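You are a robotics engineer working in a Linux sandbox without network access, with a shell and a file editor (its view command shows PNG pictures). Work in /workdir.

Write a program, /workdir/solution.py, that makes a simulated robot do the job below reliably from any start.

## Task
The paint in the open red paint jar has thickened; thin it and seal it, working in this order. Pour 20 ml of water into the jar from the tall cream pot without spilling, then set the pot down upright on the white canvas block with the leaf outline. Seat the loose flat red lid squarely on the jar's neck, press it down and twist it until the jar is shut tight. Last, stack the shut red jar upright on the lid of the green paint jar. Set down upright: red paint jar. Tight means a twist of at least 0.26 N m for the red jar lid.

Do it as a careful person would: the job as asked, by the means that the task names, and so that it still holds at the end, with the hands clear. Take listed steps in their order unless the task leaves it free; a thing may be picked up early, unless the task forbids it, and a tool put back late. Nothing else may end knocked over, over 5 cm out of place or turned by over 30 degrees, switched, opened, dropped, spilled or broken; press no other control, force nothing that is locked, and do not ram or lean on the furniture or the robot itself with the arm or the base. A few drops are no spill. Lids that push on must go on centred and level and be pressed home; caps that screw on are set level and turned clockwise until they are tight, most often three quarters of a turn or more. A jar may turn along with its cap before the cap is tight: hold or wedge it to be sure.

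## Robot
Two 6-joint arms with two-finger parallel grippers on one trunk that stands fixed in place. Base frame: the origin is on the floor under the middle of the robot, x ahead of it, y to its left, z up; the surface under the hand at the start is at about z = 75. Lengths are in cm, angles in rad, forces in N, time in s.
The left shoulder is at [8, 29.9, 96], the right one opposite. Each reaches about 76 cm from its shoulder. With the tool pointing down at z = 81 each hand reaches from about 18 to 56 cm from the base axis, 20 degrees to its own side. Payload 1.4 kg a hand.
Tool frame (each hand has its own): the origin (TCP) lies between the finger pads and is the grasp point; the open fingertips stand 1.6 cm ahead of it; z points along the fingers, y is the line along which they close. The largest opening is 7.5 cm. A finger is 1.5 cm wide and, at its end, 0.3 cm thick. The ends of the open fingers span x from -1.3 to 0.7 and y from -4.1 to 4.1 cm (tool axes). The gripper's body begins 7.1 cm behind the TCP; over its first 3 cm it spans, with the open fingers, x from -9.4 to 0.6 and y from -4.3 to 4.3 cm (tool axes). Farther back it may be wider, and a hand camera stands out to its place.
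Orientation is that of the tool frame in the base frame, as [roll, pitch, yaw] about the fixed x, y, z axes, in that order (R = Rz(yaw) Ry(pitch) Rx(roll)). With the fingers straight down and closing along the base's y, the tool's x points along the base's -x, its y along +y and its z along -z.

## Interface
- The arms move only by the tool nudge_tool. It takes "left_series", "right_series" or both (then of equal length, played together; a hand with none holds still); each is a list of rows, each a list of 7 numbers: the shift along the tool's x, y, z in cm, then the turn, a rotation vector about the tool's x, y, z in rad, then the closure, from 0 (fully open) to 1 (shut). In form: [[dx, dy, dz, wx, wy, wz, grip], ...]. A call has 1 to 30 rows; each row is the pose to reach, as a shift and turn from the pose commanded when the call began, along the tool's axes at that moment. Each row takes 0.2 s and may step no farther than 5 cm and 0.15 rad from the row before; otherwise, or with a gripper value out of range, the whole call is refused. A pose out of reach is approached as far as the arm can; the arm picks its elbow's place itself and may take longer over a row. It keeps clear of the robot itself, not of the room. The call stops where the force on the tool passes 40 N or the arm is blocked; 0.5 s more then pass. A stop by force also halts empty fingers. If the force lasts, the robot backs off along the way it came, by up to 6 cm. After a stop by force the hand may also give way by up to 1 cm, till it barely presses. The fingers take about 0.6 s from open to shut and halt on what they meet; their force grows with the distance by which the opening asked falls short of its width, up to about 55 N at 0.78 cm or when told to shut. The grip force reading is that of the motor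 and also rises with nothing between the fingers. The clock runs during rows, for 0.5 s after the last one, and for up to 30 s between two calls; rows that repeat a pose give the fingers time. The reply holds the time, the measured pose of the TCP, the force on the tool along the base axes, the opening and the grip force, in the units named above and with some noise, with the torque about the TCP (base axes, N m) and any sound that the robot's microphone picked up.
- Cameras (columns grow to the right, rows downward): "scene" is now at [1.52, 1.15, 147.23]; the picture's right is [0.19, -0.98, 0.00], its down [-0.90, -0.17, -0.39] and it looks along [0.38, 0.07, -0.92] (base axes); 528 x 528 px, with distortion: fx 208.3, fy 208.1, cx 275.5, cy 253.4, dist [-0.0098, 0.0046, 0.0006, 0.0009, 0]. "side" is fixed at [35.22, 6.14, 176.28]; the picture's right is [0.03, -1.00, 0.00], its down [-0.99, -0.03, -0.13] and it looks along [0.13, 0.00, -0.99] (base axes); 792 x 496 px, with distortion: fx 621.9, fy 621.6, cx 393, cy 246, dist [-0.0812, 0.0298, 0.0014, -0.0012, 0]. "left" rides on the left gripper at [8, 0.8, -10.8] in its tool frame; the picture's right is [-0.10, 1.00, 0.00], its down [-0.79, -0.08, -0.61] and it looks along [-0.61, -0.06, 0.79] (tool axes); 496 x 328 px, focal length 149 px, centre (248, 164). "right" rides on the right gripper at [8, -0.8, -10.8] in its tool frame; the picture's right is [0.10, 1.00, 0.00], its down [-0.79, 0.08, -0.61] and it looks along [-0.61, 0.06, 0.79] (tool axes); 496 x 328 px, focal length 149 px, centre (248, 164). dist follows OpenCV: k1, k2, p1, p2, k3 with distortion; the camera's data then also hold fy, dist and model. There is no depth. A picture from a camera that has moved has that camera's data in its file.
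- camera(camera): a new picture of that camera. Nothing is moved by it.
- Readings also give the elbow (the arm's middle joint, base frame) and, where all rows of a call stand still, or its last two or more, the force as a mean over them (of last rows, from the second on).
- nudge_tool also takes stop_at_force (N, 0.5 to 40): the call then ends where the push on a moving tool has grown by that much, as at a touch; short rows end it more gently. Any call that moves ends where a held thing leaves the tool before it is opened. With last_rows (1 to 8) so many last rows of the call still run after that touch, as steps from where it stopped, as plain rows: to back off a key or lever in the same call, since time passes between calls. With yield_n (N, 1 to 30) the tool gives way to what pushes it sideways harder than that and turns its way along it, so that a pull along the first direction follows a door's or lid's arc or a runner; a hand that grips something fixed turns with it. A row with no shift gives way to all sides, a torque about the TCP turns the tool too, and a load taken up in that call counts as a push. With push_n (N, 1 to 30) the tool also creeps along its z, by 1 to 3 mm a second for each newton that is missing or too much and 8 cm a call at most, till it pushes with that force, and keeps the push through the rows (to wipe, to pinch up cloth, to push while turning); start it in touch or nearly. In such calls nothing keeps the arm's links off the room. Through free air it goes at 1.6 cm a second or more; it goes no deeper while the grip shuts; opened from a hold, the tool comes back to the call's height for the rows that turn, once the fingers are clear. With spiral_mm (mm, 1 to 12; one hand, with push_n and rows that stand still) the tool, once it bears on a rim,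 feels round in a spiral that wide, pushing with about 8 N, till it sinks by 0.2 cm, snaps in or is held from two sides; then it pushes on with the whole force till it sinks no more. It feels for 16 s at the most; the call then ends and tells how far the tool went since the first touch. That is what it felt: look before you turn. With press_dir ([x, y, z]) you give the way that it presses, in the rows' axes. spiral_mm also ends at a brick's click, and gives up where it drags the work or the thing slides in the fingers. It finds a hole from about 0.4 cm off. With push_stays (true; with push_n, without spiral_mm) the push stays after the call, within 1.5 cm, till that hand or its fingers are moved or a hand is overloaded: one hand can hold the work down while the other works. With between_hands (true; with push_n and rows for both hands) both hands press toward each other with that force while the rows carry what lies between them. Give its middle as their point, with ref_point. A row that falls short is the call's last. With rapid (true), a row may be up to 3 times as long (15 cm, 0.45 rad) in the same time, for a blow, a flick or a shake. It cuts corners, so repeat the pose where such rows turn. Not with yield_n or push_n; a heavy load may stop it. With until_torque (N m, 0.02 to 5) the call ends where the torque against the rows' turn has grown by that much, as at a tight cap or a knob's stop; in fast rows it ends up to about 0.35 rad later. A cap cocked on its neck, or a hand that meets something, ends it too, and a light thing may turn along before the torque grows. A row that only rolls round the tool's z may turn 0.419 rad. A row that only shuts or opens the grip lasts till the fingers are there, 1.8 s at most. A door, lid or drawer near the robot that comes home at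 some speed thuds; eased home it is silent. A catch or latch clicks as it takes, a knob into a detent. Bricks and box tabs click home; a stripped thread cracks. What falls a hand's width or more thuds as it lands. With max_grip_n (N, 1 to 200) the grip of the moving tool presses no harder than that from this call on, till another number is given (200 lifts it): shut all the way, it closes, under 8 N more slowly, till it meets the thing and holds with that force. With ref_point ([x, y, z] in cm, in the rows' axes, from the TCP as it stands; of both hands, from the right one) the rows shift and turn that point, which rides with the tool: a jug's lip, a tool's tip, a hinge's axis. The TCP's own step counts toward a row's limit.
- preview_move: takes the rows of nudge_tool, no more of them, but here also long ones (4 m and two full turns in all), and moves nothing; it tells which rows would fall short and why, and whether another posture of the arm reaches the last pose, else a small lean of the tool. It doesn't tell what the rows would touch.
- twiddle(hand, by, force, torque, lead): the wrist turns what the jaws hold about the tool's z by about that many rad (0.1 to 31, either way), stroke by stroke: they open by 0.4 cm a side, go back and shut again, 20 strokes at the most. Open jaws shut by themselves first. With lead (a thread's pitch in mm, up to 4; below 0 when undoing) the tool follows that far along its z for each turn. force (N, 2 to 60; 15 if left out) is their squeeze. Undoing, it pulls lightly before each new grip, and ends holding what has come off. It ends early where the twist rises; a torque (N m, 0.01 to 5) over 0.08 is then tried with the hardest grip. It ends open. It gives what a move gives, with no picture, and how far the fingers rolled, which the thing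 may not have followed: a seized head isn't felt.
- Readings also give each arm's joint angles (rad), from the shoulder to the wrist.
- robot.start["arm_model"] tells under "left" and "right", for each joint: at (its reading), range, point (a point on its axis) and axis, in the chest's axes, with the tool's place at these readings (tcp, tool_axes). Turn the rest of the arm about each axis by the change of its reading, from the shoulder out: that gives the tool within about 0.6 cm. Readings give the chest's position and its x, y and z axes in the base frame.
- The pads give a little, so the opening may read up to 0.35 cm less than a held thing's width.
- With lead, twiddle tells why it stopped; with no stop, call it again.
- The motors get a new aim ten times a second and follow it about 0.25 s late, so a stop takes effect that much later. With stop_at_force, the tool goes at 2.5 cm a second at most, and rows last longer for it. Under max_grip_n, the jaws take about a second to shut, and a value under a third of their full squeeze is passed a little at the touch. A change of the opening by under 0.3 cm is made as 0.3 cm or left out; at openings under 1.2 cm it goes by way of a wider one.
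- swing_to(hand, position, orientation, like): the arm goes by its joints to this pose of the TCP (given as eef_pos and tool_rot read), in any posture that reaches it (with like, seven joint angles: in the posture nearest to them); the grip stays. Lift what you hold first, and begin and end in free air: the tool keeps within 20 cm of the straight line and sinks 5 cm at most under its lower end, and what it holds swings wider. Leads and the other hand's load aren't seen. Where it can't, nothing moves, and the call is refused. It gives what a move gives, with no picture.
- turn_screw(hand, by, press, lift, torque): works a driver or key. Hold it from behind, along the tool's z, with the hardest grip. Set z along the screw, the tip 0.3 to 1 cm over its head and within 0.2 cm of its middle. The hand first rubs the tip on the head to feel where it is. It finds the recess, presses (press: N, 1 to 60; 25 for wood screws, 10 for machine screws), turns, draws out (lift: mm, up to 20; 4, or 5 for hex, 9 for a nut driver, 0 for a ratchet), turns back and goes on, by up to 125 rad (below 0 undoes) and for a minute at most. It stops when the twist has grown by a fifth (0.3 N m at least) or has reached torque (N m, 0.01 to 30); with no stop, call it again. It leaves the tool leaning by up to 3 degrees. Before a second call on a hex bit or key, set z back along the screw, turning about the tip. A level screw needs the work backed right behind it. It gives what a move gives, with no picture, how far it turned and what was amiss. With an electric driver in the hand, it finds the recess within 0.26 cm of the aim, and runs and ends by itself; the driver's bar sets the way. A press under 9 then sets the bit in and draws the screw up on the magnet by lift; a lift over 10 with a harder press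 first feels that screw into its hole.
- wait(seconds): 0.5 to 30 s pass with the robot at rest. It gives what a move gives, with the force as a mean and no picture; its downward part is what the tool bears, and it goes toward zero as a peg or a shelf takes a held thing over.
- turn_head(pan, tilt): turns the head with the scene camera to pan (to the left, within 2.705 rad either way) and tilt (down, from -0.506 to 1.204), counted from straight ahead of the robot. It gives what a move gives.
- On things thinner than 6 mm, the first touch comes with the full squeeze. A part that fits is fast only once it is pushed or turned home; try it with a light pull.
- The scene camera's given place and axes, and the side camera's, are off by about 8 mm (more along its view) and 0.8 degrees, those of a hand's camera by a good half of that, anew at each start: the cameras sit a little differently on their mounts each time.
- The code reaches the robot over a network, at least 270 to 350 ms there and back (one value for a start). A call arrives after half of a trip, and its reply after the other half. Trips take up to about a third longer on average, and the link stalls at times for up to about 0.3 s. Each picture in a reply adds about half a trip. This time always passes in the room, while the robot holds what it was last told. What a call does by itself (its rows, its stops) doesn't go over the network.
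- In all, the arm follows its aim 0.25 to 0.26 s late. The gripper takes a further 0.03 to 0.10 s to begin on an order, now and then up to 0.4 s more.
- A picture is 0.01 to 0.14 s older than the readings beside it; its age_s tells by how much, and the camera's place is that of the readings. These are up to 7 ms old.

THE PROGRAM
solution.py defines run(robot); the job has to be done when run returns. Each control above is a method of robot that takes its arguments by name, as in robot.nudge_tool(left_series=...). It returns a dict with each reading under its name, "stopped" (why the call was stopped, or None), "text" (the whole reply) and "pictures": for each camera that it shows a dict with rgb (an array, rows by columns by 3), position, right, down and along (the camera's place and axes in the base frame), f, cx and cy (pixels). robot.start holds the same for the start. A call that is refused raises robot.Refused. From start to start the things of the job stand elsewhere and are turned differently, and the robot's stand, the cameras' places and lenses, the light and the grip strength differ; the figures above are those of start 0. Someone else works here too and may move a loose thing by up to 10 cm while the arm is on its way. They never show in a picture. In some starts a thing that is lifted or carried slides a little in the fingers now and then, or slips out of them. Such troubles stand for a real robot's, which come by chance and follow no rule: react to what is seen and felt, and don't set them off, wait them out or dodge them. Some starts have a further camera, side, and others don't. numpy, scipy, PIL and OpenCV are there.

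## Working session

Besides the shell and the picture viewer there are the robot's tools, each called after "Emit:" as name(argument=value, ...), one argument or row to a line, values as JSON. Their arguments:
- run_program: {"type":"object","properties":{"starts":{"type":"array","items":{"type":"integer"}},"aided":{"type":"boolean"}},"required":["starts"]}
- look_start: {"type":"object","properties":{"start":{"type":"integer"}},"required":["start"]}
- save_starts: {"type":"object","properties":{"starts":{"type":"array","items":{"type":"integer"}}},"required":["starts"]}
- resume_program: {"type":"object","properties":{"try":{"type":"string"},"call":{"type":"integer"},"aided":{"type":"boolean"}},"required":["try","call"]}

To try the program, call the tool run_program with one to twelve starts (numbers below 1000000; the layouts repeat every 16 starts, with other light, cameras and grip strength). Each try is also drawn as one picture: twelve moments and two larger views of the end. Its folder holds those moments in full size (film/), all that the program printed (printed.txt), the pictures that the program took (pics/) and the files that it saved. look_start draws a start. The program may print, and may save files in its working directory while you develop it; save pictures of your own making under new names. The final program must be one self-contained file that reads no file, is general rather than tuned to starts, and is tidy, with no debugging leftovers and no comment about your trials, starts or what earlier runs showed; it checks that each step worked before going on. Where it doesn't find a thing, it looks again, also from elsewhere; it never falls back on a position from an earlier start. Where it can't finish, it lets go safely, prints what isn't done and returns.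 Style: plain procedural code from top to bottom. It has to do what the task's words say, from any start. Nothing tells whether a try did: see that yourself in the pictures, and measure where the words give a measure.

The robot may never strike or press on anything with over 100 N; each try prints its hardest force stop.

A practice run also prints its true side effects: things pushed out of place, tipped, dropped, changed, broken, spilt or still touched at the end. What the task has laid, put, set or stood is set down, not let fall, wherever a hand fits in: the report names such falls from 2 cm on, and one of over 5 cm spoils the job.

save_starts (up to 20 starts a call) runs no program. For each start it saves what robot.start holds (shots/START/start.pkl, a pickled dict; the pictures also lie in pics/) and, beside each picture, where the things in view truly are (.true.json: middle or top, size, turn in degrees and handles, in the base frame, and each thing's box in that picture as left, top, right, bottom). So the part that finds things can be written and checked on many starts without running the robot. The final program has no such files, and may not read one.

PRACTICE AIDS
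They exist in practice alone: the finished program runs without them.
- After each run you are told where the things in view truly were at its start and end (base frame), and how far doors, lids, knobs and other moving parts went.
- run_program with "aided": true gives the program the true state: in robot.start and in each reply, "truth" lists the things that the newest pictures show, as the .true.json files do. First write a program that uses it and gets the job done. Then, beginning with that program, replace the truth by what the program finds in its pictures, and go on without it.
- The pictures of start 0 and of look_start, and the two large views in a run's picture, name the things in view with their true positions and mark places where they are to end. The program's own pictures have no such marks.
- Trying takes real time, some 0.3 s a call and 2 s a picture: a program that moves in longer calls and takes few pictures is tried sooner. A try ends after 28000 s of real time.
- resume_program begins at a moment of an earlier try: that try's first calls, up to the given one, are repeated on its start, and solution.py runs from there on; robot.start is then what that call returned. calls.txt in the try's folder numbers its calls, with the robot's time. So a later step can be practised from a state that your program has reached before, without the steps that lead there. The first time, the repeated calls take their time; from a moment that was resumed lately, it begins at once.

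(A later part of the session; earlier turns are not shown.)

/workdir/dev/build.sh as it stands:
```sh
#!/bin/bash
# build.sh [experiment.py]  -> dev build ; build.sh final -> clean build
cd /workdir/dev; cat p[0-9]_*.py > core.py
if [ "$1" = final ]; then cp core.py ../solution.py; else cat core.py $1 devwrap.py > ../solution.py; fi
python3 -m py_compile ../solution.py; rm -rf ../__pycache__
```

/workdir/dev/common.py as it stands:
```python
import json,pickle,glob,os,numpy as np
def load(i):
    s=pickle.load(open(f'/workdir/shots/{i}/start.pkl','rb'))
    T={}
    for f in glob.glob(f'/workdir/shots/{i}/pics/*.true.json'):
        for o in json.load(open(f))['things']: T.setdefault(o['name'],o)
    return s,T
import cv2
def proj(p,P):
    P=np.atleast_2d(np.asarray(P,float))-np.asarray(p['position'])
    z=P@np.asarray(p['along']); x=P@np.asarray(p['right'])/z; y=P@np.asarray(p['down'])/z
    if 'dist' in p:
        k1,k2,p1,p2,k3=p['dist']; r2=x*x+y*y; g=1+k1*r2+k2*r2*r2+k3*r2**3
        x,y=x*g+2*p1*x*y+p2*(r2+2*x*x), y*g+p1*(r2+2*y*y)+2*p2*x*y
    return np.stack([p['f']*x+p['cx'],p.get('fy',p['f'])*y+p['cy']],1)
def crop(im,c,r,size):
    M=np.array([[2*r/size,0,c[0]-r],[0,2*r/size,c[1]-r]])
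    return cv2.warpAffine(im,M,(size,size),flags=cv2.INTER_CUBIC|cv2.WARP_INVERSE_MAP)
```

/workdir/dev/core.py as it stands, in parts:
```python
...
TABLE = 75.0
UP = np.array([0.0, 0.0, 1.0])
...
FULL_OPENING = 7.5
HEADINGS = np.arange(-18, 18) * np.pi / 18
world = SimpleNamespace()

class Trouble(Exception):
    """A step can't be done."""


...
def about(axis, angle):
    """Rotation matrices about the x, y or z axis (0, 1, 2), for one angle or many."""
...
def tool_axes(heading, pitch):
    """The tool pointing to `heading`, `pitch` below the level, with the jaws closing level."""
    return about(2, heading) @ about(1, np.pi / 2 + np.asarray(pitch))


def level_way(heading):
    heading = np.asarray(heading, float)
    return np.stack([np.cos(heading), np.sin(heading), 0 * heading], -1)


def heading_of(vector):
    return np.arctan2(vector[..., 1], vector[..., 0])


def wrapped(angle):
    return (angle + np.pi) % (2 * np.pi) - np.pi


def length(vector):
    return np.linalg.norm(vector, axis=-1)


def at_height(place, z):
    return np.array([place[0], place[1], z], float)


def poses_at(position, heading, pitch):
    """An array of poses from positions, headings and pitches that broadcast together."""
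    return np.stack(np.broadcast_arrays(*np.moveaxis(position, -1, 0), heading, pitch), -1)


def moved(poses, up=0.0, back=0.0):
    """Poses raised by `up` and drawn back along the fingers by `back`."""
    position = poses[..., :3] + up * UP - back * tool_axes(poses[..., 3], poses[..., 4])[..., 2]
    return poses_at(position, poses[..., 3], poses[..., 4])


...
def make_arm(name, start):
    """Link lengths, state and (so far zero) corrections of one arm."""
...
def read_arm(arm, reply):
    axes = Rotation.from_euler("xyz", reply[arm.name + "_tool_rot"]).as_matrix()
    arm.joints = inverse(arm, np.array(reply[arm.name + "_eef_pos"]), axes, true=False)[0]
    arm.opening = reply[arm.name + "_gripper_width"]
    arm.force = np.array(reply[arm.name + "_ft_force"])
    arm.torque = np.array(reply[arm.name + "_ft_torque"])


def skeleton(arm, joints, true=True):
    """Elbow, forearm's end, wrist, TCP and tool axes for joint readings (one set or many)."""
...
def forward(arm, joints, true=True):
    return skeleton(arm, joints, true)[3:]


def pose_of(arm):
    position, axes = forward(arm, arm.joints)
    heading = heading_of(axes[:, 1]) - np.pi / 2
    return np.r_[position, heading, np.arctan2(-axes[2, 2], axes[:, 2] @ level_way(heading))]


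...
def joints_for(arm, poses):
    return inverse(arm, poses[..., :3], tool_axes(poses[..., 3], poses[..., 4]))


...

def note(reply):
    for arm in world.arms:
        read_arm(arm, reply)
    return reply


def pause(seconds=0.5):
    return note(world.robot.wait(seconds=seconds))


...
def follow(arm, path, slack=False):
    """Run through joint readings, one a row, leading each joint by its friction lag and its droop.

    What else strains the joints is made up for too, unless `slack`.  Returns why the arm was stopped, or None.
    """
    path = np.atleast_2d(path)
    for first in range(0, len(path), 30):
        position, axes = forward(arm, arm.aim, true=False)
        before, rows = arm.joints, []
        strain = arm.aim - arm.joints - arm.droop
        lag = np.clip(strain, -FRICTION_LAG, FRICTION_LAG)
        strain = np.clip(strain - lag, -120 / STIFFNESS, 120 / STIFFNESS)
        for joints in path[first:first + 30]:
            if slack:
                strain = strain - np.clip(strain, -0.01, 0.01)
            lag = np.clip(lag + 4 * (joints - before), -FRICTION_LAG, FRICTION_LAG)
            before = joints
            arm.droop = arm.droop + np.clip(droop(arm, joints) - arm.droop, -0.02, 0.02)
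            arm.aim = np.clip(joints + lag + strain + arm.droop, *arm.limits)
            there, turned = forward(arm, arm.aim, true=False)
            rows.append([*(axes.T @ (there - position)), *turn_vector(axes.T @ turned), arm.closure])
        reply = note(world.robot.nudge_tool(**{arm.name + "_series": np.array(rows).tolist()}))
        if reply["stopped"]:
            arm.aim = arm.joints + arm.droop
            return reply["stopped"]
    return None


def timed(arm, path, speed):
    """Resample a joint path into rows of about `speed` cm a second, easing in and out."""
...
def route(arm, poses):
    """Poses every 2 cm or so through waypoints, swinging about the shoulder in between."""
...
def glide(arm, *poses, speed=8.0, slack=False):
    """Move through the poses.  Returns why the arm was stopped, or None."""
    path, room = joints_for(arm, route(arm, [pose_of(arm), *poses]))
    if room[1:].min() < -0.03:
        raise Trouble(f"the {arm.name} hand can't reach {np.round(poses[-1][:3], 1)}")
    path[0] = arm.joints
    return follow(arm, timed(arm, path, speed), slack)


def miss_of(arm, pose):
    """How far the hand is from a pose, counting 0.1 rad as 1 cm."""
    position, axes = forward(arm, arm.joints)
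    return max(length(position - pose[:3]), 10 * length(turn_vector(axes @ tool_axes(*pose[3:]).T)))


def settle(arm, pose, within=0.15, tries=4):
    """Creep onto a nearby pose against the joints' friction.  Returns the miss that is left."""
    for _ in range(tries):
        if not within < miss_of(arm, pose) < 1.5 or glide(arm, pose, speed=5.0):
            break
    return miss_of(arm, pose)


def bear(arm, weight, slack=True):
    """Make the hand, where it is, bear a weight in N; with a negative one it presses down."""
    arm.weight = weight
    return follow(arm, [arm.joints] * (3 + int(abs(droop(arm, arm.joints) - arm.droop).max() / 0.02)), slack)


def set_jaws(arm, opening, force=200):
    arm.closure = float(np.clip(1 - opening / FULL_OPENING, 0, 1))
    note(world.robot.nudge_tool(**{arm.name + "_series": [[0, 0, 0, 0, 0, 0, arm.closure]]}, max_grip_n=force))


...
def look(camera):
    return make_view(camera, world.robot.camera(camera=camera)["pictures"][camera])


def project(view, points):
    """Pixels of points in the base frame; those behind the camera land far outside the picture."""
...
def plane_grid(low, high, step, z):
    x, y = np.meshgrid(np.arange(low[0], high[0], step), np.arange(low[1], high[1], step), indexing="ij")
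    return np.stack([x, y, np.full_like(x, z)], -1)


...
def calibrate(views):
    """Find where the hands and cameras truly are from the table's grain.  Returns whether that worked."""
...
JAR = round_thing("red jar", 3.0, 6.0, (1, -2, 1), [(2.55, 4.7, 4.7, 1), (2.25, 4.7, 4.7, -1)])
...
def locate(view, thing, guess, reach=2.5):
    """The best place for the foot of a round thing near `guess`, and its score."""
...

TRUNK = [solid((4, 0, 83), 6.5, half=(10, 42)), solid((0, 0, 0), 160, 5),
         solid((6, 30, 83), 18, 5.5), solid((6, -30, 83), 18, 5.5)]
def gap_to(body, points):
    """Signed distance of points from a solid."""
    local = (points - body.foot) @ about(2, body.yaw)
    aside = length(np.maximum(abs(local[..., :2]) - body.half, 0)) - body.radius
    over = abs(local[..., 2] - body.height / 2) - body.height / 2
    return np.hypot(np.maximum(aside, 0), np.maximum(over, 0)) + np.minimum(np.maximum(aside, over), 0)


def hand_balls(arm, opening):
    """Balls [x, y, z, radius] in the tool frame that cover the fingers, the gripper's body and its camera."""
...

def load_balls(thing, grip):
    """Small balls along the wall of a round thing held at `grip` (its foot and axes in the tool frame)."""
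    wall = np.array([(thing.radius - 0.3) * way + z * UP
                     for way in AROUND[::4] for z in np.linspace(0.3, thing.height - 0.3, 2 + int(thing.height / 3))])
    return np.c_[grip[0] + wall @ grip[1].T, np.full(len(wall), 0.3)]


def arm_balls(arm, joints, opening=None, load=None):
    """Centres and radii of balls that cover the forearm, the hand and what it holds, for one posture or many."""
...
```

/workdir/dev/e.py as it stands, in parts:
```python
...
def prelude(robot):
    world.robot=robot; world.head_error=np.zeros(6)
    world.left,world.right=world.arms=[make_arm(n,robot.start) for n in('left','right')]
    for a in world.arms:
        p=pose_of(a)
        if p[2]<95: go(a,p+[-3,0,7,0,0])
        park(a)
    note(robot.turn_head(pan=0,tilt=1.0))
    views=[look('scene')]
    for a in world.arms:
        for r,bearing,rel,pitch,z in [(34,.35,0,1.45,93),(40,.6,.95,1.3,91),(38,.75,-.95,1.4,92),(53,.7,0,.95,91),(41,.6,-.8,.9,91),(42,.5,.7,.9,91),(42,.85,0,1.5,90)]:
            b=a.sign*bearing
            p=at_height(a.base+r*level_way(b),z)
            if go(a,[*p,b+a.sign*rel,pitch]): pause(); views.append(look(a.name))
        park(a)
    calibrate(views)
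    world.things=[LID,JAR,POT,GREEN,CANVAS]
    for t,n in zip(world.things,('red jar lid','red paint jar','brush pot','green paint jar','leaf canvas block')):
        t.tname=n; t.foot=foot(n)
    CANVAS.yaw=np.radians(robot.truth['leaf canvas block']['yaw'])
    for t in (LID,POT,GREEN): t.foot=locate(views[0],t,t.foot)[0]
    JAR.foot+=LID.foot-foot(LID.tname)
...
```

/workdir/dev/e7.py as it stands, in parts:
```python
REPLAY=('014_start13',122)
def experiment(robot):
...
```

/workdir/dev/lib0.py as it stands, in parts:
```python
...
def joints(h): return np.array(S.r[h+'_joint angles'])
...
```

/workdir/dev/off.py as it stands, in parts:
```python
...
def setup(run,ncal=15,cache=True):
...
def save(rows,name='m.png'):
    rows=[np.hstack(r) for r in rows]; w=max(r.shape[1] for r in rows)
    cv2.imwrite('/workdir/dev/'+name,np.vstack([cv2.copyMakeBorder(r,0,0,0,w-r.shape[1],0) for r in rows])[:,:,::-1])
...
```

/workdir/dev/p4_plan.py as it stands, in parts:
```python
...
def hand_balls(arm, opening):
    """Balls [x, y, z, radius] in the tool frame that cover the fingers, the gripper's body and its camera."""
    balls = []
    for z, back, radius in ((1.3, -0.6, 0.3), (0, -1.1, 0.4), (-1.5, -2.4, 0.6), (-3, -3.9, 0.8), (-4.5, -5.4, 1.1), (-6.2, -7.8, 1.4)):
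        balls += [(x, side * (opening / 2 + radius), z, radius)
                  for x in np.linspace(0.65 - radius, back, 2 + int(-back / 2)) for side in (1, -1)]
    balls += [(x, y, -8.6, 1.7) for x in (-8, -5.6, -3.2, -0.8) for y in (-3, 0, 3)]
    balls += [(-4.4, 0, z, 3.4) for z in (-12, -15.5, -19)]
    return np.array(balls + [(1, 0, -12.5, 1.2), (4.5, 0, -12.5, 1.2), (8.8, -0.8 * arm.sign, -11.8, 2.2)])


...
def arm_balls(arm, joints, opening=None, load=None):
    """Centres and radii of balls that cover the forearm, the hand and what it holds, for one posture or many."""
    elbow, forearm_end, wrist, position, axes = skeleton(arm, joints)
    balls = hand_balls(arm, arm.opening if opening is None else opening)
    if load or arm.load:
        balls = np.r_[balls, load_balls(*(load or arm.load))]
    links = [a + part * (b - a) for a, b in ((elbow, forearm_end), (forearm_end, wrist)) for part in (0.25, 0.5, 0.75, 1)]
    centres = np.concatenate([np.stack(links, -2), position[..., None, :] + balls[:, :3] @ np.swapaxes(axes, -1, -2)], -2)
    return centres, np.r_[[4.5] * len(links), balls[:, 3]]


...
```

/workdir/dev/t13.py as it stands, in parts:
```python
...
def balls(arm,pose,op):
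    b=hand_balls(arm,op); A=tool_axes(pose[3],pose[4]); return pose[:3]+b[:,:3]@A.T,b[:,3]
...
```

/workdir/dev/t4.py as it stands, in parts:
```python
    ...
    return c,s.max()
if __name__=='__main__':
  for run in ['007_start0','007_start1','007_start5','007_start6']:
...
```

View /workdir/dev/m.png

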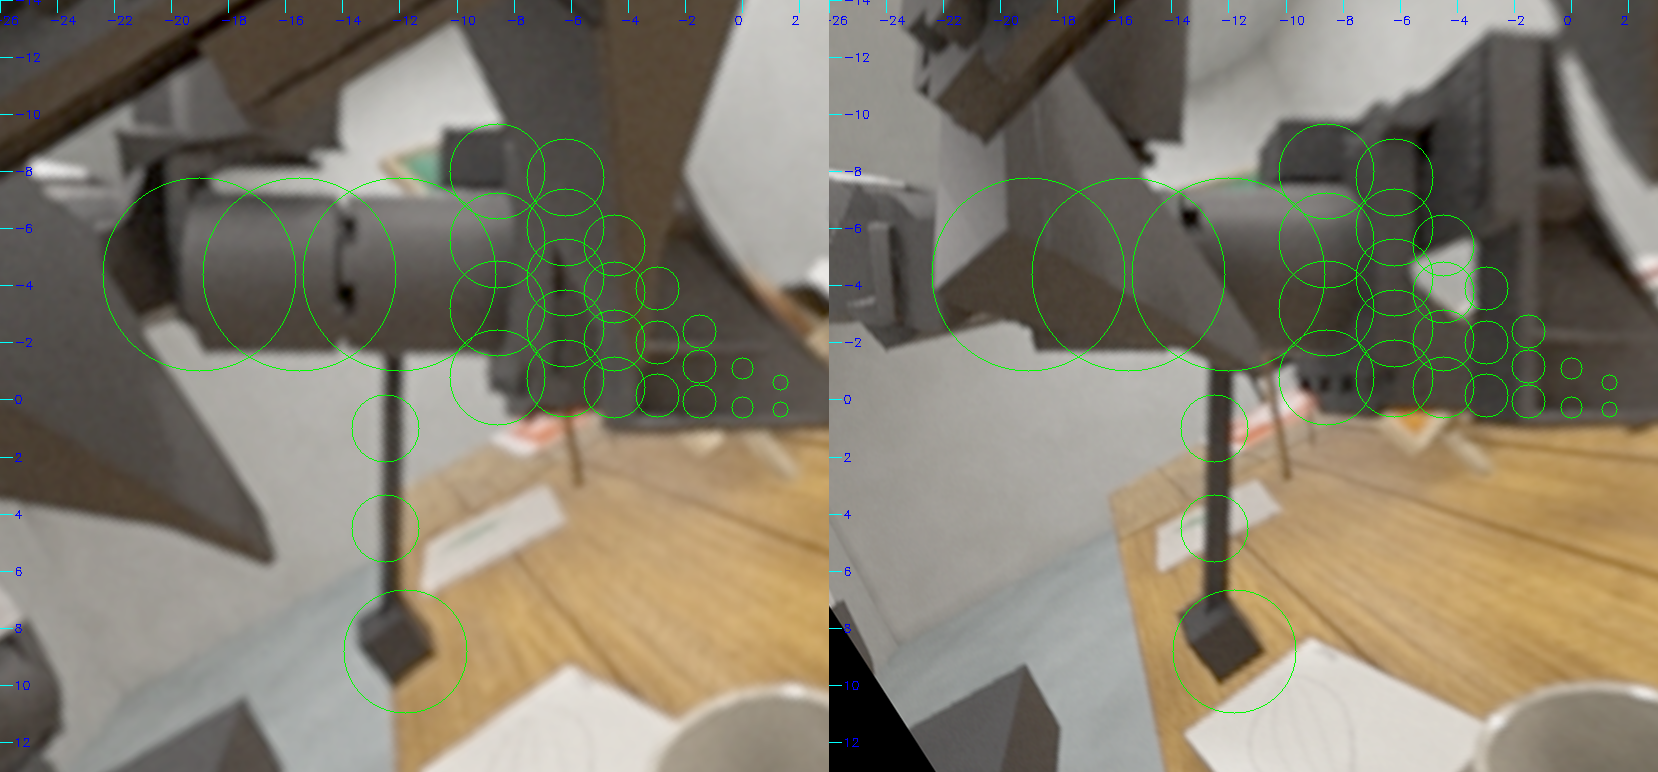

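```bash
cd /workdir/dev; cat > t15.py <<'E'
from off import *
import glob
D,V,T=setup('023_start13')
L,R=world.left,world.right
r=D['log'][121]['reply']; print(r['text'][:1500])
for k in (119,122,125):
    note(D['log'][k-1]['reply'])
    a=arm_balls(L,L.joints); b=arm_balls(R,R.joints)
    G=cdist(a[0],b[0])-a[1][:,None]-b[1]
    print(k,'links of right',G[:,:8].min(0),'cyl',G[:,-6:-3].min(0),'all',G.min(),'trunk',[round((gap_to(t,b[0])-b[1]).min(),1) for t in TRUNK])
print(np.array(skeleton(R,R.joints)[:4]),np.array(skeleton(L,L.joints)[:4]))
for f in sorted(glob.glob('/workdir/runs/*/log.pkl')):
    D=pickle.load(open(f,'rb'))
    for k,e in enumerate(D['log']):
        if isinstance(e['reply'],dict):
            for key in e['reply']:
                if 'leant' in key: print(f[14:25],k+1,key,e['reply']['right_eef_pos'],e['reply']['right_tool_rot'],e['reply']['left_eef_pos'])
E
python3 t15.py
```

```text
calibration: 105 pairs of pictures agree within 0.50 px
time_s: 223.1
left_eef_pos: [39.57, 3.82, 90.7]
left_tool_rot: [3.124, -0.004, -2.639]
left_ft_force: [-4.8, 2.4, -1.5]
left_ft_torque: [0.15, 0.38, 0.62]
left_gripper_width: 4.93
left_gripper_force: 53.8
left_joint angles: [0.574, 0.733, 0.0, 1.112, 1.312, 1.576, 1.077]
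left_elbow: [22.51, 19.3, 115.61]
right_eef_pos: [38.69, 4.26, 86.68]
right_tool_rot: [3.03, 1.341, -2.731]
right_ft_force: [-1.3, 0.4, 0.1]
right_ft_torque: [-0.18, 0.09, -0.32]
right_gripper_width: 5.89
right_gripper_force: 53.2
right_joint angles: [0.935, 0.499, 0.0, 2.423, -1.103, 1.97, 0.124]
right_elbow: [14.71, -18.19, 119.2]
left joints allow a turn about the tool's z of: [3.142, -1.047]
the right forearm leant on something, up to 4 N
chest position: [-0.01, -0.03, 96.0]
chest axes: [[1.0, 0.0, 0.0], [0.0, 1.0, 0.0], [0.0, 0.0, 1.0]]
head pan, tilt: [-0.002, 0.998]
119 links of right [16.93 12.24  8.75  7.37  6.11  5.    4.1   3.46] cyl [3.97 4.22 5.61] all 0.5728217282458344 trunk [np.float64(5.8), np.float64(13.4), np.float64(29.1), np.float64(11.8)]
122 links of right [17.29 12.63  9.16  7.74  6.45  5.3   4.35  3.64] cyl [4.09 4.39 5.8 ] all 0.5212076324626095 trunk [np.float64(5.8), np.float64(13.4), np.float64(29.1), np.float64(11.8)]
125 links of right [17.79 13.13  9.63  8.12  6.79  5.6   4.58  3.79] cyl [4.2  4.53 5.96] all 0.5132780243971818 trunk [np.float64(5.8), np.float64(13.4), np.float64(29.2), np.float64(11.8)]
[[ 14.91 -18.23 119.15]
 [ 21.6   -9.38  96.5 ]
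 [ 25.86  -3.74  94.28]
 [ 39.17   2.79  85.56]] [[ 22.46  18.71 115.41]
 [ 43.28   4.48 114.74]
 [ 43.33   4.45 107.34]
 [ 39.25   2.85  90.7 ]]Traceback (most recent call last):
  File "/workdir/dev/t15.py", line 15, in <module>
    if isinstance(e['reply'],dict):
                  ~^^^^^^^^^
KeyError: 'reply'
```

```bash
cd /workdir/dev
python3 - <<'E'
s=open('p4_plan.py').read()
s=s.replace('''    balls += [(-4.4, 0, z, 3.4) for z in (-12, -15.5, -19)]
    return np.array(balls + [(1, 0, -12.5, 1.2), (4.5, 0, -12.5, 1.2), (8.8, -0.8 * arm.sign, -11.8, 2.2)])''','''    balls += [(-4.4, 0, z, 3.1) for z in (-11.5, -14.5, -17.5)] + [(x, 0, -12.3, 0.8) for x in (0, 2, 4, 6)]
    return np.array(balls + [(8.6, -0.8 * arm.sign, -12.1, 1.7)])''')
s=s.replace('''    links = [a + part * (b - a) for a, b in ((elbow, forearm_end), (forearm_end, wrist)) for part in (0.25, 0.5, 0.75, 1)]
''','''    slope, out = joints[..., 1:4].sum(-1)[..., None], level_way(arm.sign * joints[..., 0])
    motor = wrist + 5.3 * (np.sin(slope) * UP - np.cos(slope) * out)
    links = [elbow + part * (forearm_end - elbow) for part in (0.2, 0.4, 0.6, 0.8, 1)] + [(forearm_end + motor) / 2, motor]
''')
s=s.replace("np.r_[[4.5] * len(links), balls[:, 3]]","np.r_[[4.5] * 5, 4, 3.7, balls[:, 3]]")
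open('p4_plan.py','w').write(s)
E
./build.sh final; cat > t16.py <<'E'
from off import *
rows=[]
for run,calls in (('021_start13',None),('015_start13',None)):
    D,V,T=setup(run); vs=[v for v in V if v.camera=='left']
    pick=[v for v in vs if v.call>=80][:1]+vs[-5:]
    row=[]
    for v in pick:
        c=at_height(v.truth['red paint jar']['centre'],75)+[0,-.6,0]; f,s=locate(v,JAR,c); d=v.position-f-3*UP
        w=-d/length(d); r=np.cross(w,UP); r/=length(r); u=np.cross(r,w)
        a,b=np.meshgrid(np.arange(-4.2,4.2,.03),np.arange(4.8,-4.2,-.03))
        im=cv2.remap(v.rgb,project(v,f+3*UP+a[...,None]*r+b[...,None]*u).astype(np.float32),None,cv2.INTER_CUBIC)
        cv2.putText(im,f'{v.call} d{length(d):.0f} e{np.degrees(np.arcsin(d[2]/length(d))):.0f} az{np.degrees(heading_of(d)):.0f} s{s:.2f}',(2,14),0,.5,(0,255,255)); row.append(im)
    rows.append(row)
save(rows)
E
python3 t16.py
```

```text
(no output)
```

View /workdir/dev/m.png

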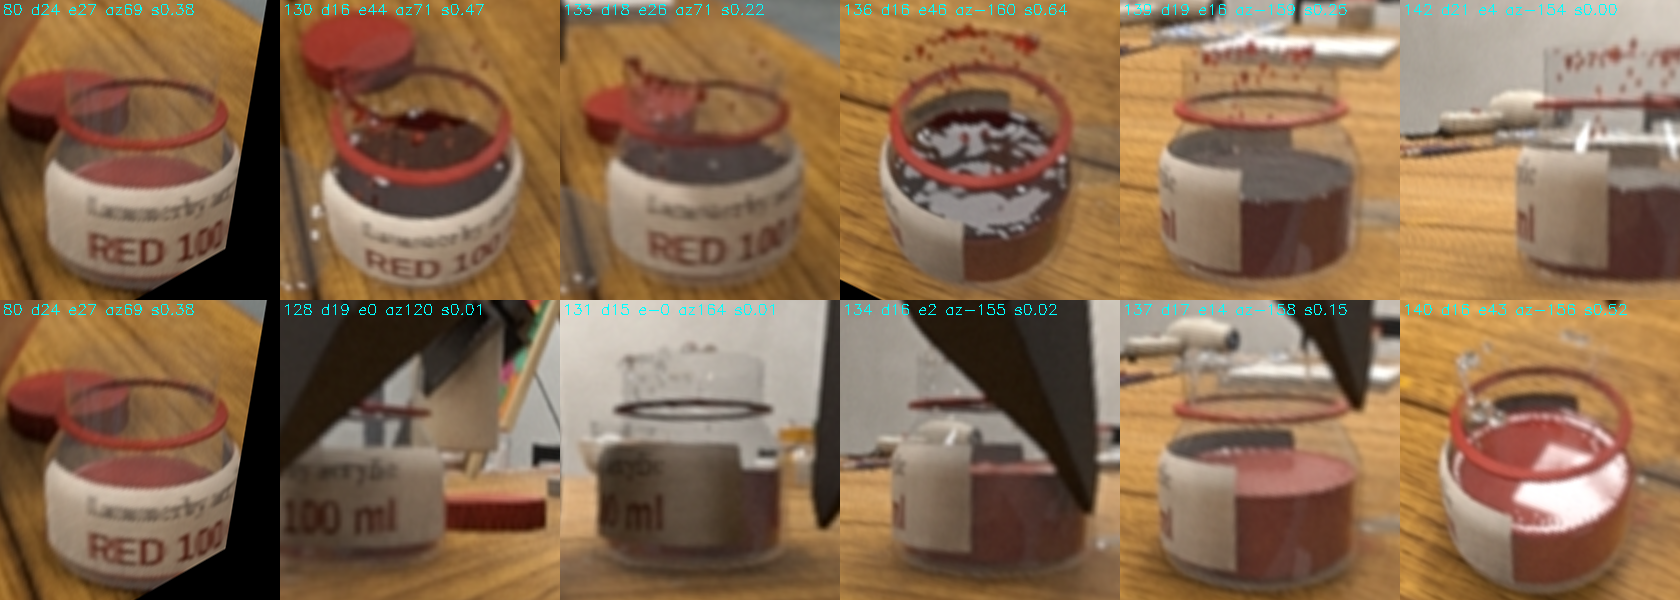

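```bash
cd /workdir/dev; cat > t17.py <<'E'
from off import *
import sys
def head_on(v,f,s=.04):
    d=v.position-f-3*UP; w=-d/length(d); r=np.cross(w,UP); r/=length(r); u=np.cross(r,w)
    a,b=np.meshgrid(np.arange(-4.4,4.4,s),np.arange(6,-3.6,-s))
    return cv2.remap(v.rgb,project(v,f+3*UP+a[...,None]*r+b[...,None]*u).astype(np.float32),None,cv2.INTER_CUBIC)
if __name__=='__main__':
  rows=[]
  for run,lo,hi in (('014_start13',113,134),('015_start13',104,125),('021_start13',113,127)):
    D,V,T=setup(run); vs=[v for v in V if v.camera=='left']
    v0=[v for v in vs if v.call>=80][0]; f,s=locate(v0,JAR,at_height(v0.truth['red paint jar']['centre'],75)+[0,-.6,0])
    row=[]
    for v in [v for v in vs if lo<=v.call<=hi][-8:]:
        im=head_on(v,f); r=[e['reply'] for e in D['log'][:v.call] if e['name']!='camera'][-1]; note(r)
        cv2.putText(im,f"{v.call} t{r['time_s']:.0f} {pose_of(world.right)[4]-.7:.2f}",(2,14),0,.5,(0,255,255)); row.append(im)
    rows.append(row)
  save(rows)
E
python3 t17.py; cat e7a.py | tail -12
```

```text
    def pour2(t,f):
        p=pour(t); p[:3]+=(f+.8)*level_way(p[3])+UP*max(0,.5+(2.4+f)/np.tan(t)-1.1-6*np.cos(t)**3); return p
    glide(a,pour(.8),pour2(1.0,0),pour2(1.2,.7),speed=3); settle(a,pour2(1.2,.7),.1); look('left')
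    for t in np.arange(1.23,1.39,.03):
        glide(a,pour2(t,.7),speed=3); look('left'); pause(1.5); look('left'); o=robot.truth['brush pot']; print('%.2f %.3f'%(t,pose_of(a)[4]-.7),o['tilt'],o['centre'],(pose_of(a)-pour2(t,.7))[:3])
    glide(a,pour2(1.2,.7),pour2(1.0,0),pour(.8),pour(.4),pour(0),speed=4); look('left'); print('BACK')
    travel(a,np.array([48,-20,84,.2,.7]),speed=8)
    for side,d,rise,askew,pitch in [(-1.9,15,.02,0,.68),(-1.9,16,.8,0,1.0),(-1.9,16,1.0,0,1.0),(-.9,20,.02,0.5,.68),(-.2,16,.05,0.,.68),(.4,16,.05,-.4,.68),(.4,17,.3,-.4,.68),(.4,16,.8,-.4,1.0)]:
        R=tool_axes(side+askew,pitch); cam=JAR.foot+3*UP-d*(np.cos(rise)*level_way(side)-np.sin(rise)*UP)
        try: travel(L,poses_at(cam-R@L.mount[0],side+askew,pitch)); pause(); look('left')
        except Trouble as e: print(e)
    print('VIEWED')
```

View /workdir/dev/m.png

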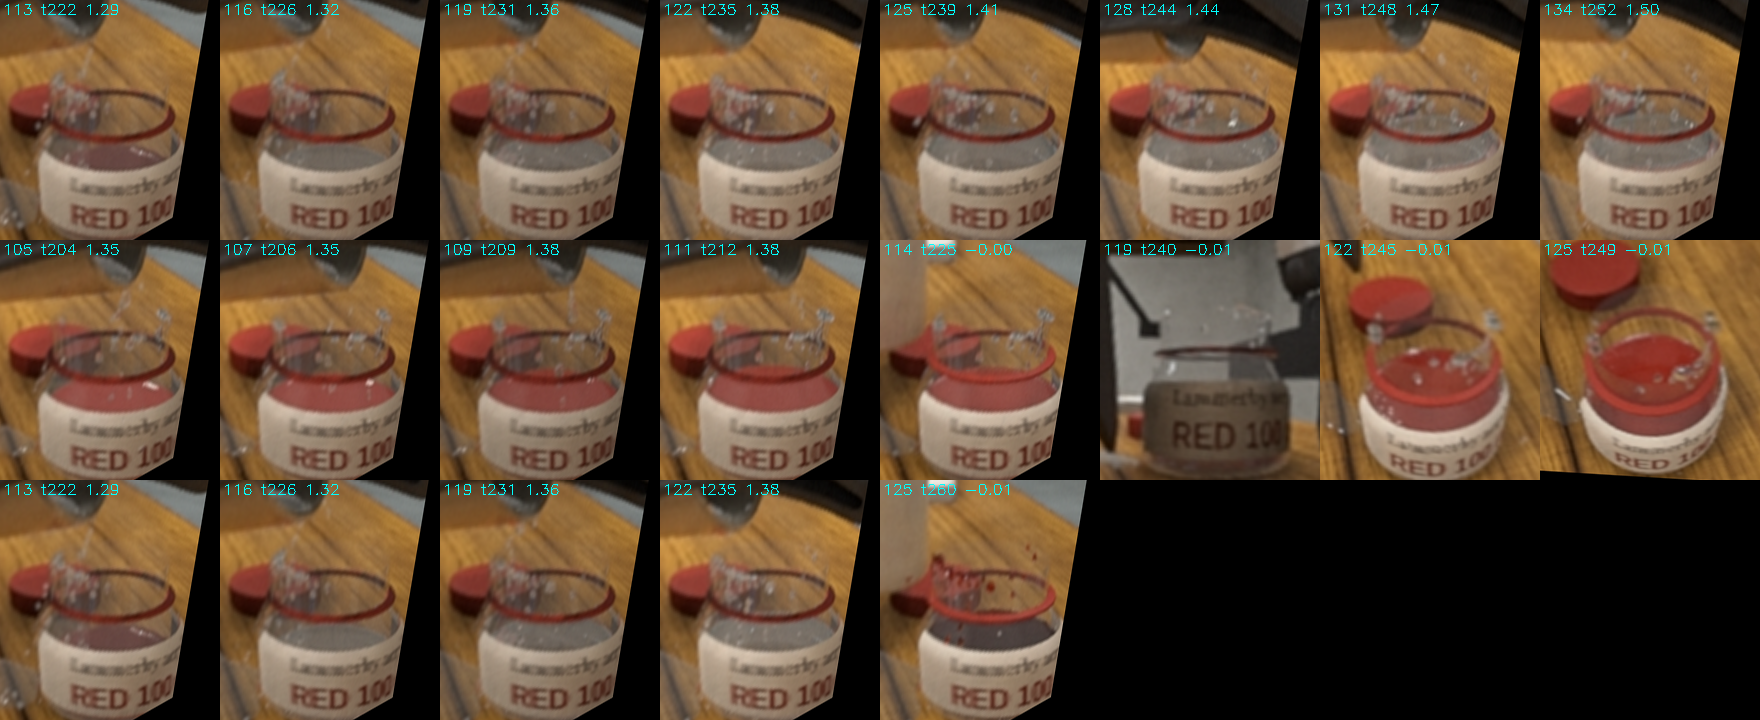

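```bash
cd /workdir/dev; python3 - <<'E'
from common import *
for i in range(20):
    s,T=load(i); print(i,T['red paint jar']['yaw'],end=' | ')
E
cp p4_plan.py old_p4.txt; cp p5_pour.py old_p5.txt; cp p3_find.py old_p3.txt; git init -q . 2>/dev/null; git add -A *.py >/dev/null 2>&1; git commit -qm a >/dev/null 2>&1; echo; which git
```

```text
0 -171.0 | 1 88.0 | 2 -15.0 | 3 12.0 | 4 -106.0 | 5 -79.0 | 6 130.0 | 7 51.0 | 8 176.0 | 9 -49.0 | 10 1.0 | 11 -100.0 | 12 93.0 | 13 -173.0 | 14 -60.0 | 15 -134.0 | 16 -171.0 | 17 88.0 | 18 -15.0 | 19 12.0 | which: no git in (/usr/local/sbin:/usr/local/bin:/usr/sbin:/usr/bin:/sbin:/bin)
```

```bash
cd /workdir/dev; cat > p3_find.py <<'E'
# ---------------------------------------------------------------- finding things

def make_thing(name, radius, height, mix, rims, half=(0.0, 0.0), **holding):
    """`mix` weighs the colours that set the thing off; a rim is (radius, far height, near height, sign)."""
    return SimpleNamespace(name=name, radius=radius, height=height, mix=mix, rims=rims, half=half, yaw=0.0, foot=None, **holding)


LID = make_thing("red lid", 2.55, 1.4, (1, -2, 1), [(2.55, 1.4, 0.0, 1)],
                 grip=1.95, opening=6.5, weight=0.2, pitches=(np.pi / 2, 1.3, 1.1))
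JAR = make_thing("red jar", 3.0, 6.0, (1, -2, 1), [(2.55, 4.7, 4.7, 1), (2.25, 4.7, 4.7, -1)],
                 grip=3.2, opening=7.5, weight=1.8, pitches=(np.pi / 2, 1.3, 1.0, 0.8, 0.62))
POT = make_thing("pot", 3.55, 10.0, (0, 0, 1), [(3.55, 10, 10, 1), (3.15, 10, 10, -1)],
                 grip=5.5, opening=7.5, weight=3.0, pitches=(0.55, 0.7, 0.85))
GREEN = make_thing("green jar", 3.0, 6.3, (-1, 1.5, -0.5), [(2.55, 6.3, 4.9, 1)])
CANVAS = make_thing("leaf canvas", 0.0, 1.6, (0, 0, 1), [(0.0, 1.6, 0.0, 1)], half=(9.0, 6.5))
THINGS = [LID, JAR, POT, GREEN, CANVAS]
AROUND = level_way(np.arange(48) * np.pi / 24)


def slopes_of(view, mix, blur=0.9):
    image = view.rgb.astype(np.float32) @ np.float32(mix)
    return np.stack([ndimage.gaussian_filter(image, blur, order=order) for order in ((0, 1), (1, 0))], -1)


def sample_finely(image, pixels):
    places = np.moveaxis(pixels, -1, 0)[::-1]
    return np.stack([ndimage.map_coordinates(plane, places, order=1) for plane in np.moveaxis(image, -1, 0)], -1)


def outline(radius, half, yaw):
    """Points along a circle, or else a rectangle, about the origin, and the outward direction at each."""
    if radius:
        return radius * AROUND, AROUND
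    corners = np.array([(1, -1, 0), (1, 1, 0), (-1, 1, 0), (-1, -1, 0)]) * (*half, 0) @ about(2, yaw).T
    sides = [np.linspace(a, b, 14)[1:-1] for a, b in zip(corners, np.roll(corners, -1, 0))]
    return np.concatenate(sides), level_way(yaw + np.repeat(np.arange(4), 12) * np.pi / 2)


def rim_scores(view, slopes, thing, feet, yaw=0.0):
    """How well (up to 1) the picture's edges follow the rims of a thing standing at each of `feet`."""
    middle, scores = feet.mean(0), []
    for radius, far, near, sign in thing.rims:
        rim, ways = outline(radius, thing.half, yaw)
        rim = rim + np.where(((view.position - middle - rim) * ways).sum(1) > 0, near, far)[:, None] * UP
        along = project(view, middle + rim + 0.01 * np.cross(UP, ways)) - project(view, middle + rim)
        outward = along[:, ::-1] * (-1, 1) / (length(along)[:, None] + 1e-9)
        rise = (sample_finely(slopes, project(view, feet[:, None] + rim)) * outward).sum(-1)
        scores.append(np.tanh(-sign * rise / 15).mean(1))
    return np.mean(scores, 0)


def locate(view, thing, guess, reach=2.5, yaw=0.0):
    """The best place for a thing's foot near `guess`, and its score."""
    slopes = slopes_of(view, thing.mix)
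    for span, step in ((reach, 0.12), (0.2, 0.02)):
        feet = plane_grid(guess - span, guess + span + step / 2, step, guess[2]).reshape(-1, 3)
        scores = rim_scores(view, slopes, thing, feet, yaw)
        guess = feet[scores.argmax()]
    return guess, scores.max()


E
python3 - <<'E'
s=open('p4_plan.py').read()
i=s.index('def load_balls')
s=s[:i]+'''def load_balls(load):
    """Small balls [x, y, z, radius] in the tool frame along the wall of a round thing that is held."""
    thing = load.thing
    wall = np.array([(thing.radius - 0.3) * way + z * UP
                     for way in AROUND[::4] for z in np.linspace(0.3, thing.height - 0.3, 2 + int(thing.height / 3))])
    return np.c_[load.foot + wall @ tool_axes(0, load.pitch), np.full(len(wall), 0.3)]


def make_load(thing, pitch, grip):
    """A thing standing upright in a hand of that pitch, its foot (in the tool frame) `grip` under the TCP."""
    return SimpleNamespace(thing=thing, pitch=pitch, foot=-grip * UP @ tool_axes(0, pitch), width=2 * thing.radius)


def arm_balls(arm, joints, opening, load=None):
    """Balls [x, y, z, radius] that cover the forearm, the hand and what it holds, for one posture or many."""
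    elbow, forearm_end, wrist, position, axes = skeleton(arm, joints)
    balls = np.r_[hand_balls(arm, opening), load_balls(load)] if load else hand_balls(arm, opening)
    slope, out = joints[..., 1:4].sum(-1)[..., None], level_way(arm.sign * joints[..., 0])
    motor = wrist + 5.3 * (np.sin(slope) * UP - np.cos(slope) * out)
    links = [elbow + part * (forearm_end - elbow) for part in (0.2, 0.4, 0.6, 0.8, 1)] + [(forearm_end + motor) / 2, motor]
    centres = np.concatenate([np.stack(links, -2), position[..., None, :] + balls[:, :3] @ np.swapaxes(axes, -1, -2)], -2)
    radii = np.broadcast_to(np.r_[[4.5] * 5, 4, 3.7, balls[:, 3]], centres.shape[:-1])
    return np.concatenate([centres, radii[..., None]], -1)


def mate_of(arm):
    return world.left if arm is world.right else world.right


def held(thing):
    """The arm that holds a thing, or None."""
    return next((arm for arm in world.arms if arm.load and arm.load.thing is thing), None)


def solids(*but):
    """The trunk and the things that stand about, except for those named."""
    return TRUNK + [thing for thing in THINGS if thing.foot is not None and not held(thing) and thing not in but]


def map_value(chart, points):
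    """Values of a chart of the table, with 1 cm cells, at points."""
    return ndimage.map_coordinates(chart, np.moveaxis(points[..., :2] - CHART_CORNER, -1, 0), order=1, mode="nearest")


def clearance(balls, bodies, others=None):
    """The least gap (up to 4 cm) of each set of balls to the table, the clutter, the solids and other balls."""
    centres, radii = balls[..., :3], balls[..., 3]
    gaps = centres[..., 2] - TABLE + np.where(radii < 0.5, 2.0, 0.0)
    gaps = np.minimum(gaps, np.maximum(map_value(world.clutter, centres), centres[..., 2] - TABLE - CLUTTER_HEIGHT))
    for body in bodies:
        gaps = np.minimum(gaps, gap_to(body, centres))
    if others is not None:
        others = others.reshape(-1, 4)
        gaps = np.minimum(gaps, (cdist(centres.reshape(-1, 3), others[:, :3]) - others[:, 3]).min(1).reshape(gaps.shape))
    return np.minimum((gaps - radii).min(-1), 4.0)


def merits(arm, sequences, bodies, opening, load=None, others=None):
    """A score up to 2 for each sequence of poses: negative where it is out of reach or too close to something."""
    joints, room = joints_for(arm, sequences)
    room = room.min(-1)
    scores = np.full(room.shape, -9.0)
    reached = room > 0.04
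    if reached.any():
        gaps = clearance(arm_balls(arm, joints[reached], opening, load), bodies, others).min(-1)
        scores[reached] = np.where(gaps > 0.7, np.minimum(gaps, 3) / 3 + np.minimum(room[reached], 0.3) / 0.3, -9)
    return scores


def travel(arm, goal, speed=14.0, bodies=None):
    """Go to a pose over the lowest way that is clear."""
    here, mate, ways = pose_of(arm), mate_of(arm), []
    bodies, others = solids() if bodies is None else bodies, arm_balls(mate, mate.joints, mate.opening, mate.load)
    for rise in (0, 1.5, 3, 5, 7, 10, 14, 18):
        z = min(here[2], goal[2]) + rise
        over = [moved(here, up=max(z - here[2], 0)), moved(goal, up=max(z - goal[2], 0))]
        path, room = joints_for(arm, route(arm, [here, *over, goal]))
        if room[1:].min() > min(0, room[0]) - 0.01:
            gaps = clearance(arm_balls(arm, path, arm.opening, arm.load), bodies, others)
            steps = 0.4 * np.arange(len(gaps))
            wanted = np.minimum(np.minimum(gaps[0] + steps, gaps[-1] + steps[::-1]) - 0.5, 2.0)
            ways.append((min((gaps - wanted).min(), 0), -rise, over))
            if ways[-1][0] == 0:
                break
    if not ways or max(ways)[0] < -1.2:
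        raise Trouble(f"the {arm.name} hand has no clear way to {np.round(goal[:3], 1)}")
    glide(arm, *max(ways)[2], goal, speed=speed)


def parking_pose(arm):
    return np.array([22, -44 * arm.sign, 98, -0.7 * arm.sign, 1.25])


def park(arm):
    if miss_of(arm, parking_pose(arm)) > 2:
        travel(arm, parking_pose(arm), speed=18)


'''
s=s.replace('''TRUNK = [''','''CHART_CORNER, CHART_END, CLUTTER_HEIGHT = np.array([0.0, -70.0]), np.array([100.0, 70.0]), 14.0
TRUNK = [''')
open('p4_plan.py','w').write(s)

s=open('p1_arm.py').read()
s=s.replace('''class Trouble(Exception):
    """A step can't be done."""
''','''class Trouble(Exception):
    """A step didn't go as it should."""
''')
s=s.replace('''def note(reply):
    for arm in world.arms:
        read_arm(arm, reply)
    return reply
''','''def note(reply):
    """Take in a reply's readings, and mind a thing that has left a hand."""
    for arm in world.arms:
        read_arm(arm, reply)
    for arm in world.arms:
        if arm.load and arm.opening < arm.load.width - 0.8:
            name, arm.load, arm.weight = arm.load.thing.name, None, 0.0
            raise Trouble(f"the {name} slipped from the {arm.name} hand")
''')
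s=s.replace('''    return note(world.robot.wait(seconds=seconds))''','''    note(world.robot.wait(seconds=seconds))''')
s=s.replace('''    What else strains the joints is made up for too, unless `slack`.  Returns why the arm was stopped, or None.
''','''    What else strains the joints is made up for too, unless `slack`.
''')
s=s.replace('''        reply = note(world.robot.nudge_tool(**{arm.name + "_series": np.array(rows).tolist()}))
        if reply["stopped"]:
            arm.aim = arm.joints + arm.droop
            return reply["stopped"]
    return None
''','''        reply = world.robot.nudge_tool(**{arm.name + "_series": np.array(rows).tolist()})
        if reply["stopped"]:
            read_arm(arm, reply)
            arm.aim = arm.joints + arm.droop
        note(reply)
        if reply["stopped"]:
            raise Trouble(f"the {arm.name} arm was stopped: {reply['stopped']}")
''')
s=s.replace('''    """Move through the poses.  Returns why the arm was stopped, or None."""''','''    """Move through the poses."""''')
s=s.replace('''    return follow(arm, timed(''','''    follow(arm, timed(''')
s=s.replace('''        if not within < miss_of(arm, pose) < 1.5 or glide(arm, pose, speed=5.0):
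            break
''','''        if within < miss_of(arm, pose) < 2.0:
            glide(arm, pose, speed=5.0)
''')
s=s.replace('''    return follow(arm, [arm.joints]''','''    follow(arm, [arm.joints]''')
s=s.replace('''def set_jaws(arm, opening, force=200):''','''def set_jaws(arm, opening):''').replace(", max_grip_n=force))","))")
s=s.replace('''def poses_at(''','''def choices(*options):
    """Every combination of the options, as flat arrays."""
    return [grid.ravel() for grid in np.meshgrid(*options)]


def poses_at(''')
open('p1_arm.py','w').write(s)
E
cat > p5_hand.py <<'E'
# ---------------------------------------------------------------- taking things and setting them down

APPROACH = 7.5


def rays_to(arm, poses, point):
    """Where a point lies for the hand's camera at these poses: in the camera's axes, and in the base's."""
    axes = tool_axes(poses[..., 3], poses[..., 4])
    rays = point - poses[..., :3] - axes @ arm.mount[0]
    return (rays[..., None, :] @ axes @ arm.mount[1])[..., 0, :], rays


def lookout(arm, thing, near):
    """A pose close to `near` from which the hand's camera looks down on a thing, past what the hand holds."""
    top = thing.foot + thing.height * UP
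    heading, back, rise, pitch = choices(np.r_[HEADINGS, near[3]], (-3, 0, 4, 8), (6, 8),
                                         [arm.load.pitch] if arm.load else (0.8, 1.0, 1.3, np.pi / 2))
    poses = poses_at(top + rise[:, None] * UP - back[:, None] * level_way(heading), heading, pitch)
    if arm.load:
        poses[:, :3] -= tool_axes(heading, pitch) @ arm.load.foot
    local, rays = rays_to(arm, poses, top)
    depression = np.arctan2(-rays[:, 2], length(rays[:, :2]))
    costs = 2 * abs(wrapped(heading - near[3])) + abs(pitch - near[4]) + 0.2 * length(rays) + 5 * np.maximum(0.8 - depression, 0)
    down = local[:, 1] / local[:, 2]
    usable = np.flatnonzero((down > -0.85) & (down < (-0.38 if arm.load else -0.1)))
    for n in usable[np.argsort(costs[usable])]:
        if merits(arm, poses[n, None, None], solids(), arm.opening, arm.load)[0] > 0.8:
            return poses[n]
    raise Trouble(f"the {arm.name} hand can't get a look at the {thing.name}")


def sight(arm, thing):
    """Look closely at a thing and correct its place.  Returns the view."""
    pause()
    view = look(arm.name)
    foot, score = locate(view, thing, thing.foot, yaw=thing.yaw)
    if score < 0.2:
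        raise Trouble(f"the {thing.name} isn't where it was")
    thing.foot = foot
    return view


def handholds(arm, thing, foot, pitch):
    """Grasps all round a thing that stands at `foot`, and their merits."""
    grasps = poses_at(foot + thing.grip * UP, HEADINGS, pitch)
    ways = np.stack([moved(grasps, back=APPROACH), moved(grasps, back=APPROACH / 2), grasps, moved(grasps, up=3)], 1)
    awkward = 0.1 * abs(wrapped(HEADINGS - heading_of(foot - arm.base)))
    return grasps, merits(arm, ways, solids(thing), thing.opening) + 0.2 - awkward


def pick_up(arm, thing, grasp):
    """Take a thing with a grasp planned for its last known place, and lift it a little."""
    park(mate_of(arm))
    set_jaws(arm, thing.opening)
    travel(arm, lookout(arm, thing, grasp))
    sight(arm, thing)
    grasp = poses_at(thing.foot + thing.grip * UP, *grasp[3:])
    travel(arm, moved(grasp, back=APPROACH))
    glide(arm, moved(grasp, back=0.6 * APPROACH), speed=6)
    settle(arm, moved(grasp, back=0.6 * APPROACH))
    glide(arm, grasp, speed=4)
    if settle(arm, grasp) > 0.8:
        raise Trouble(f"the {arm.name} hand didn't get to the {thing.name}")
    set_jaws(arm, 0)
    if not -0.6 < arm.opening - 2 * thing.radius < 0.3:
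        raise Trouble(f"the {arm.name} hand missed the {thing.name}")
    arm.load, arm.weight = make_load(thing, grasp[4], thing.grip), thing.weight
    glide(arm, moved(grasp, up=2), speed=4)


def placing_pose(arm, foot, heading):
    """The pose in which what the hand holds stands upright at `foot`."""
    return poses_at(foot - tool_axes(heading, arm.load.pitch) @ arm.load.foot, heading, arm.load.pitch)


def set_down(arm, foot, heading):
    """Stand what the hand holds at `foot`, let go and draw back."""
    thing, pose = arm.load.thing, placing_pose(arm, foot, heading)
    travel(arm, moved(pose, up=2), speed=10)
    settle(arm, moved(pose, up=2))
    glide(arm, moved(pose, up=0.3), speed=3)
    settle(arm, moved(pose, up=0.3), within=0.25, tries=2)
    bear(arm, -1.5)
    if pose_of(arm)[2] < pose[2] - 1.2:
        bear(arm, thing.weight)
        glide(arm, moved(pose, up=2), speed=4)
        raise Trouble(f"nothing took the weight of the {thing.name}")
    bear(arm, 0)
    arm.load, thing.foot = None, foot
    let_go(arm, thing.opening)


def let_go(arm, opening=FULL_OPENING):
    set_jaws(arm, opening)
    glide(arm, moved(pose_of(arm), back=APPROACH), speed=5)


E
rm p5_pour.py; cat > x0.py <<'E'

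def go(arm,p,speed=16):
    q,room=joints_for(arm,np.array(p,float))
    if room<0.0: print('no reach',p,room); return False
    follow(arm,timed(arm,np.linspace(arm.joints,q,12),speed)); return True
def prelude(robot,jaws=False):
    world.robot=robot; world.head_error=np.zeros(6); world.clutter=np.full((2,2),99.)
    world.left,world.right=world.arms=[make_arm(n,robot.start) for n in('left','right')]
    for a in world.arms:
        p=pose_of(a)
        if p[2]<95: go(a,p+[-3,0,7,0,0])
        go(a,parking_pose(a))
    note(robot.turn_head(pan=0,tilt=1.0))
    views=[look('scene')]
    for a in world.arms:
        for r,bearing,rel,pitch,z in [(34,.35,0,1.45,93),(40,.6,.95,1.3,91),(38,.75,-.95,1.4,92),(53,.7,0,.95,91),(41,.6,-.8,.9,91),(42,.5,.7,.9,91),(42,.85,0,1.5,90)]:
            b=a.sign*bearing
            p=at_height(a.base+r*level_way(b),z)
            if go(a,[*p,b+a.sign*rel,pitch]): pause(); views.append(look(a.name))
        go(a,parking_pose(a))
    print(calibrate(views))
    for t,n in zip(THINGS,('red jar lid','red paint jar','brush pot','green paint jar','leaf canvas block')):
        t.tname=n; t.foot=foot(n)
    CANVAS.yaw=np.radians(robot.truth['leaf canvas block']['yaw']); JAR.yaw=np.radians(robot.truth['red paint jar']['yaw']+90)
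    for t in (LID,POT,GREEN): t.foot=locate(views[0],t,t.foot)[0]
    JAR.foot+=LID.foot-foot(LID.tname); CANVAS.foot+=POT.foot-foot(POT.tname)
def foot(n):
    o=world.robot.truth[n]; return at_height(o['centre'],o['foot_top_z'][0])
def tr(*things):
    T=world.robot.truth; print('   ',*[f"{t.name} {T[t.tname]['centre']} y{T[t.tname]['yaw']:.0f} t{T[t.tname]['tilt']} "+str({k:v for k,v in T[t.tname].items() if k not in('size','box','name','centre','yaw','tilt','foot_top_z')} or '') for t in things])
def st(a,tag=''):
    p,R=forward(a,a.joints); print(tag,a.name[0],pose_of(a),'roll %.3f'%R[2,1],'F',a.force,'T',a.torque,'w',a.opening)
E
cat > e11.py <<'E'
def experiment(robot):
    prelude(robot); a=world.right
    look('scene'); note(robot.turn_head(pan=-.5,tilt=1.1)); look('scene'); look('right')
    for t in THINGS:
        d=length(foot(t.tname)[:2]-np.array({o['name']:o for o in robot.start['truth']}.get(t.tname,robot.truth[t.tname])['centre'][:2]))
        if d>.5: print('MOVED',t.name,d); t.foot=foot(t.tname)
    opts=[(m.max()-.3*i,G[m.argmax()]) for i,p in enumerate(POT.pitches) for G,m in [handholds(a,POT,POT.foot,p)]]
    m,g=max(opts,key=lambda o:o[0])
    for back,pitch in ((-4,1.5),(-2,1.3)):
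        P=poses_at(POT.foot+15*UP-back*level_way(HEADINGS),HEADINGS,pitch); mm=merits(a,P[:,None],solids(),7.5)-.1*abs(wrapped(HEADINGS-g[3]))
        if mm.max()>0: travel(a,P[mm.argmax()]); pause(); look('right')
    pick_up(a,POT,g); settle(a,moved(g,2)); pause(); look('right'); print('%.1f'%m,g,'w',a.opening,'F',a.force[2],(a.aim-a.joints-a.droop)*100); tr(POT)
    p=np.array([45,-22,90,1.3,g[4]]); travel(a,p); glide(a,p+[0,0,0,.3,2.4-g[4]]); pause(5)
E
cat x0.py e11.py > e.py; ./build.sh e.py; python3 -c "
import core"
```

```text
(no output)
```

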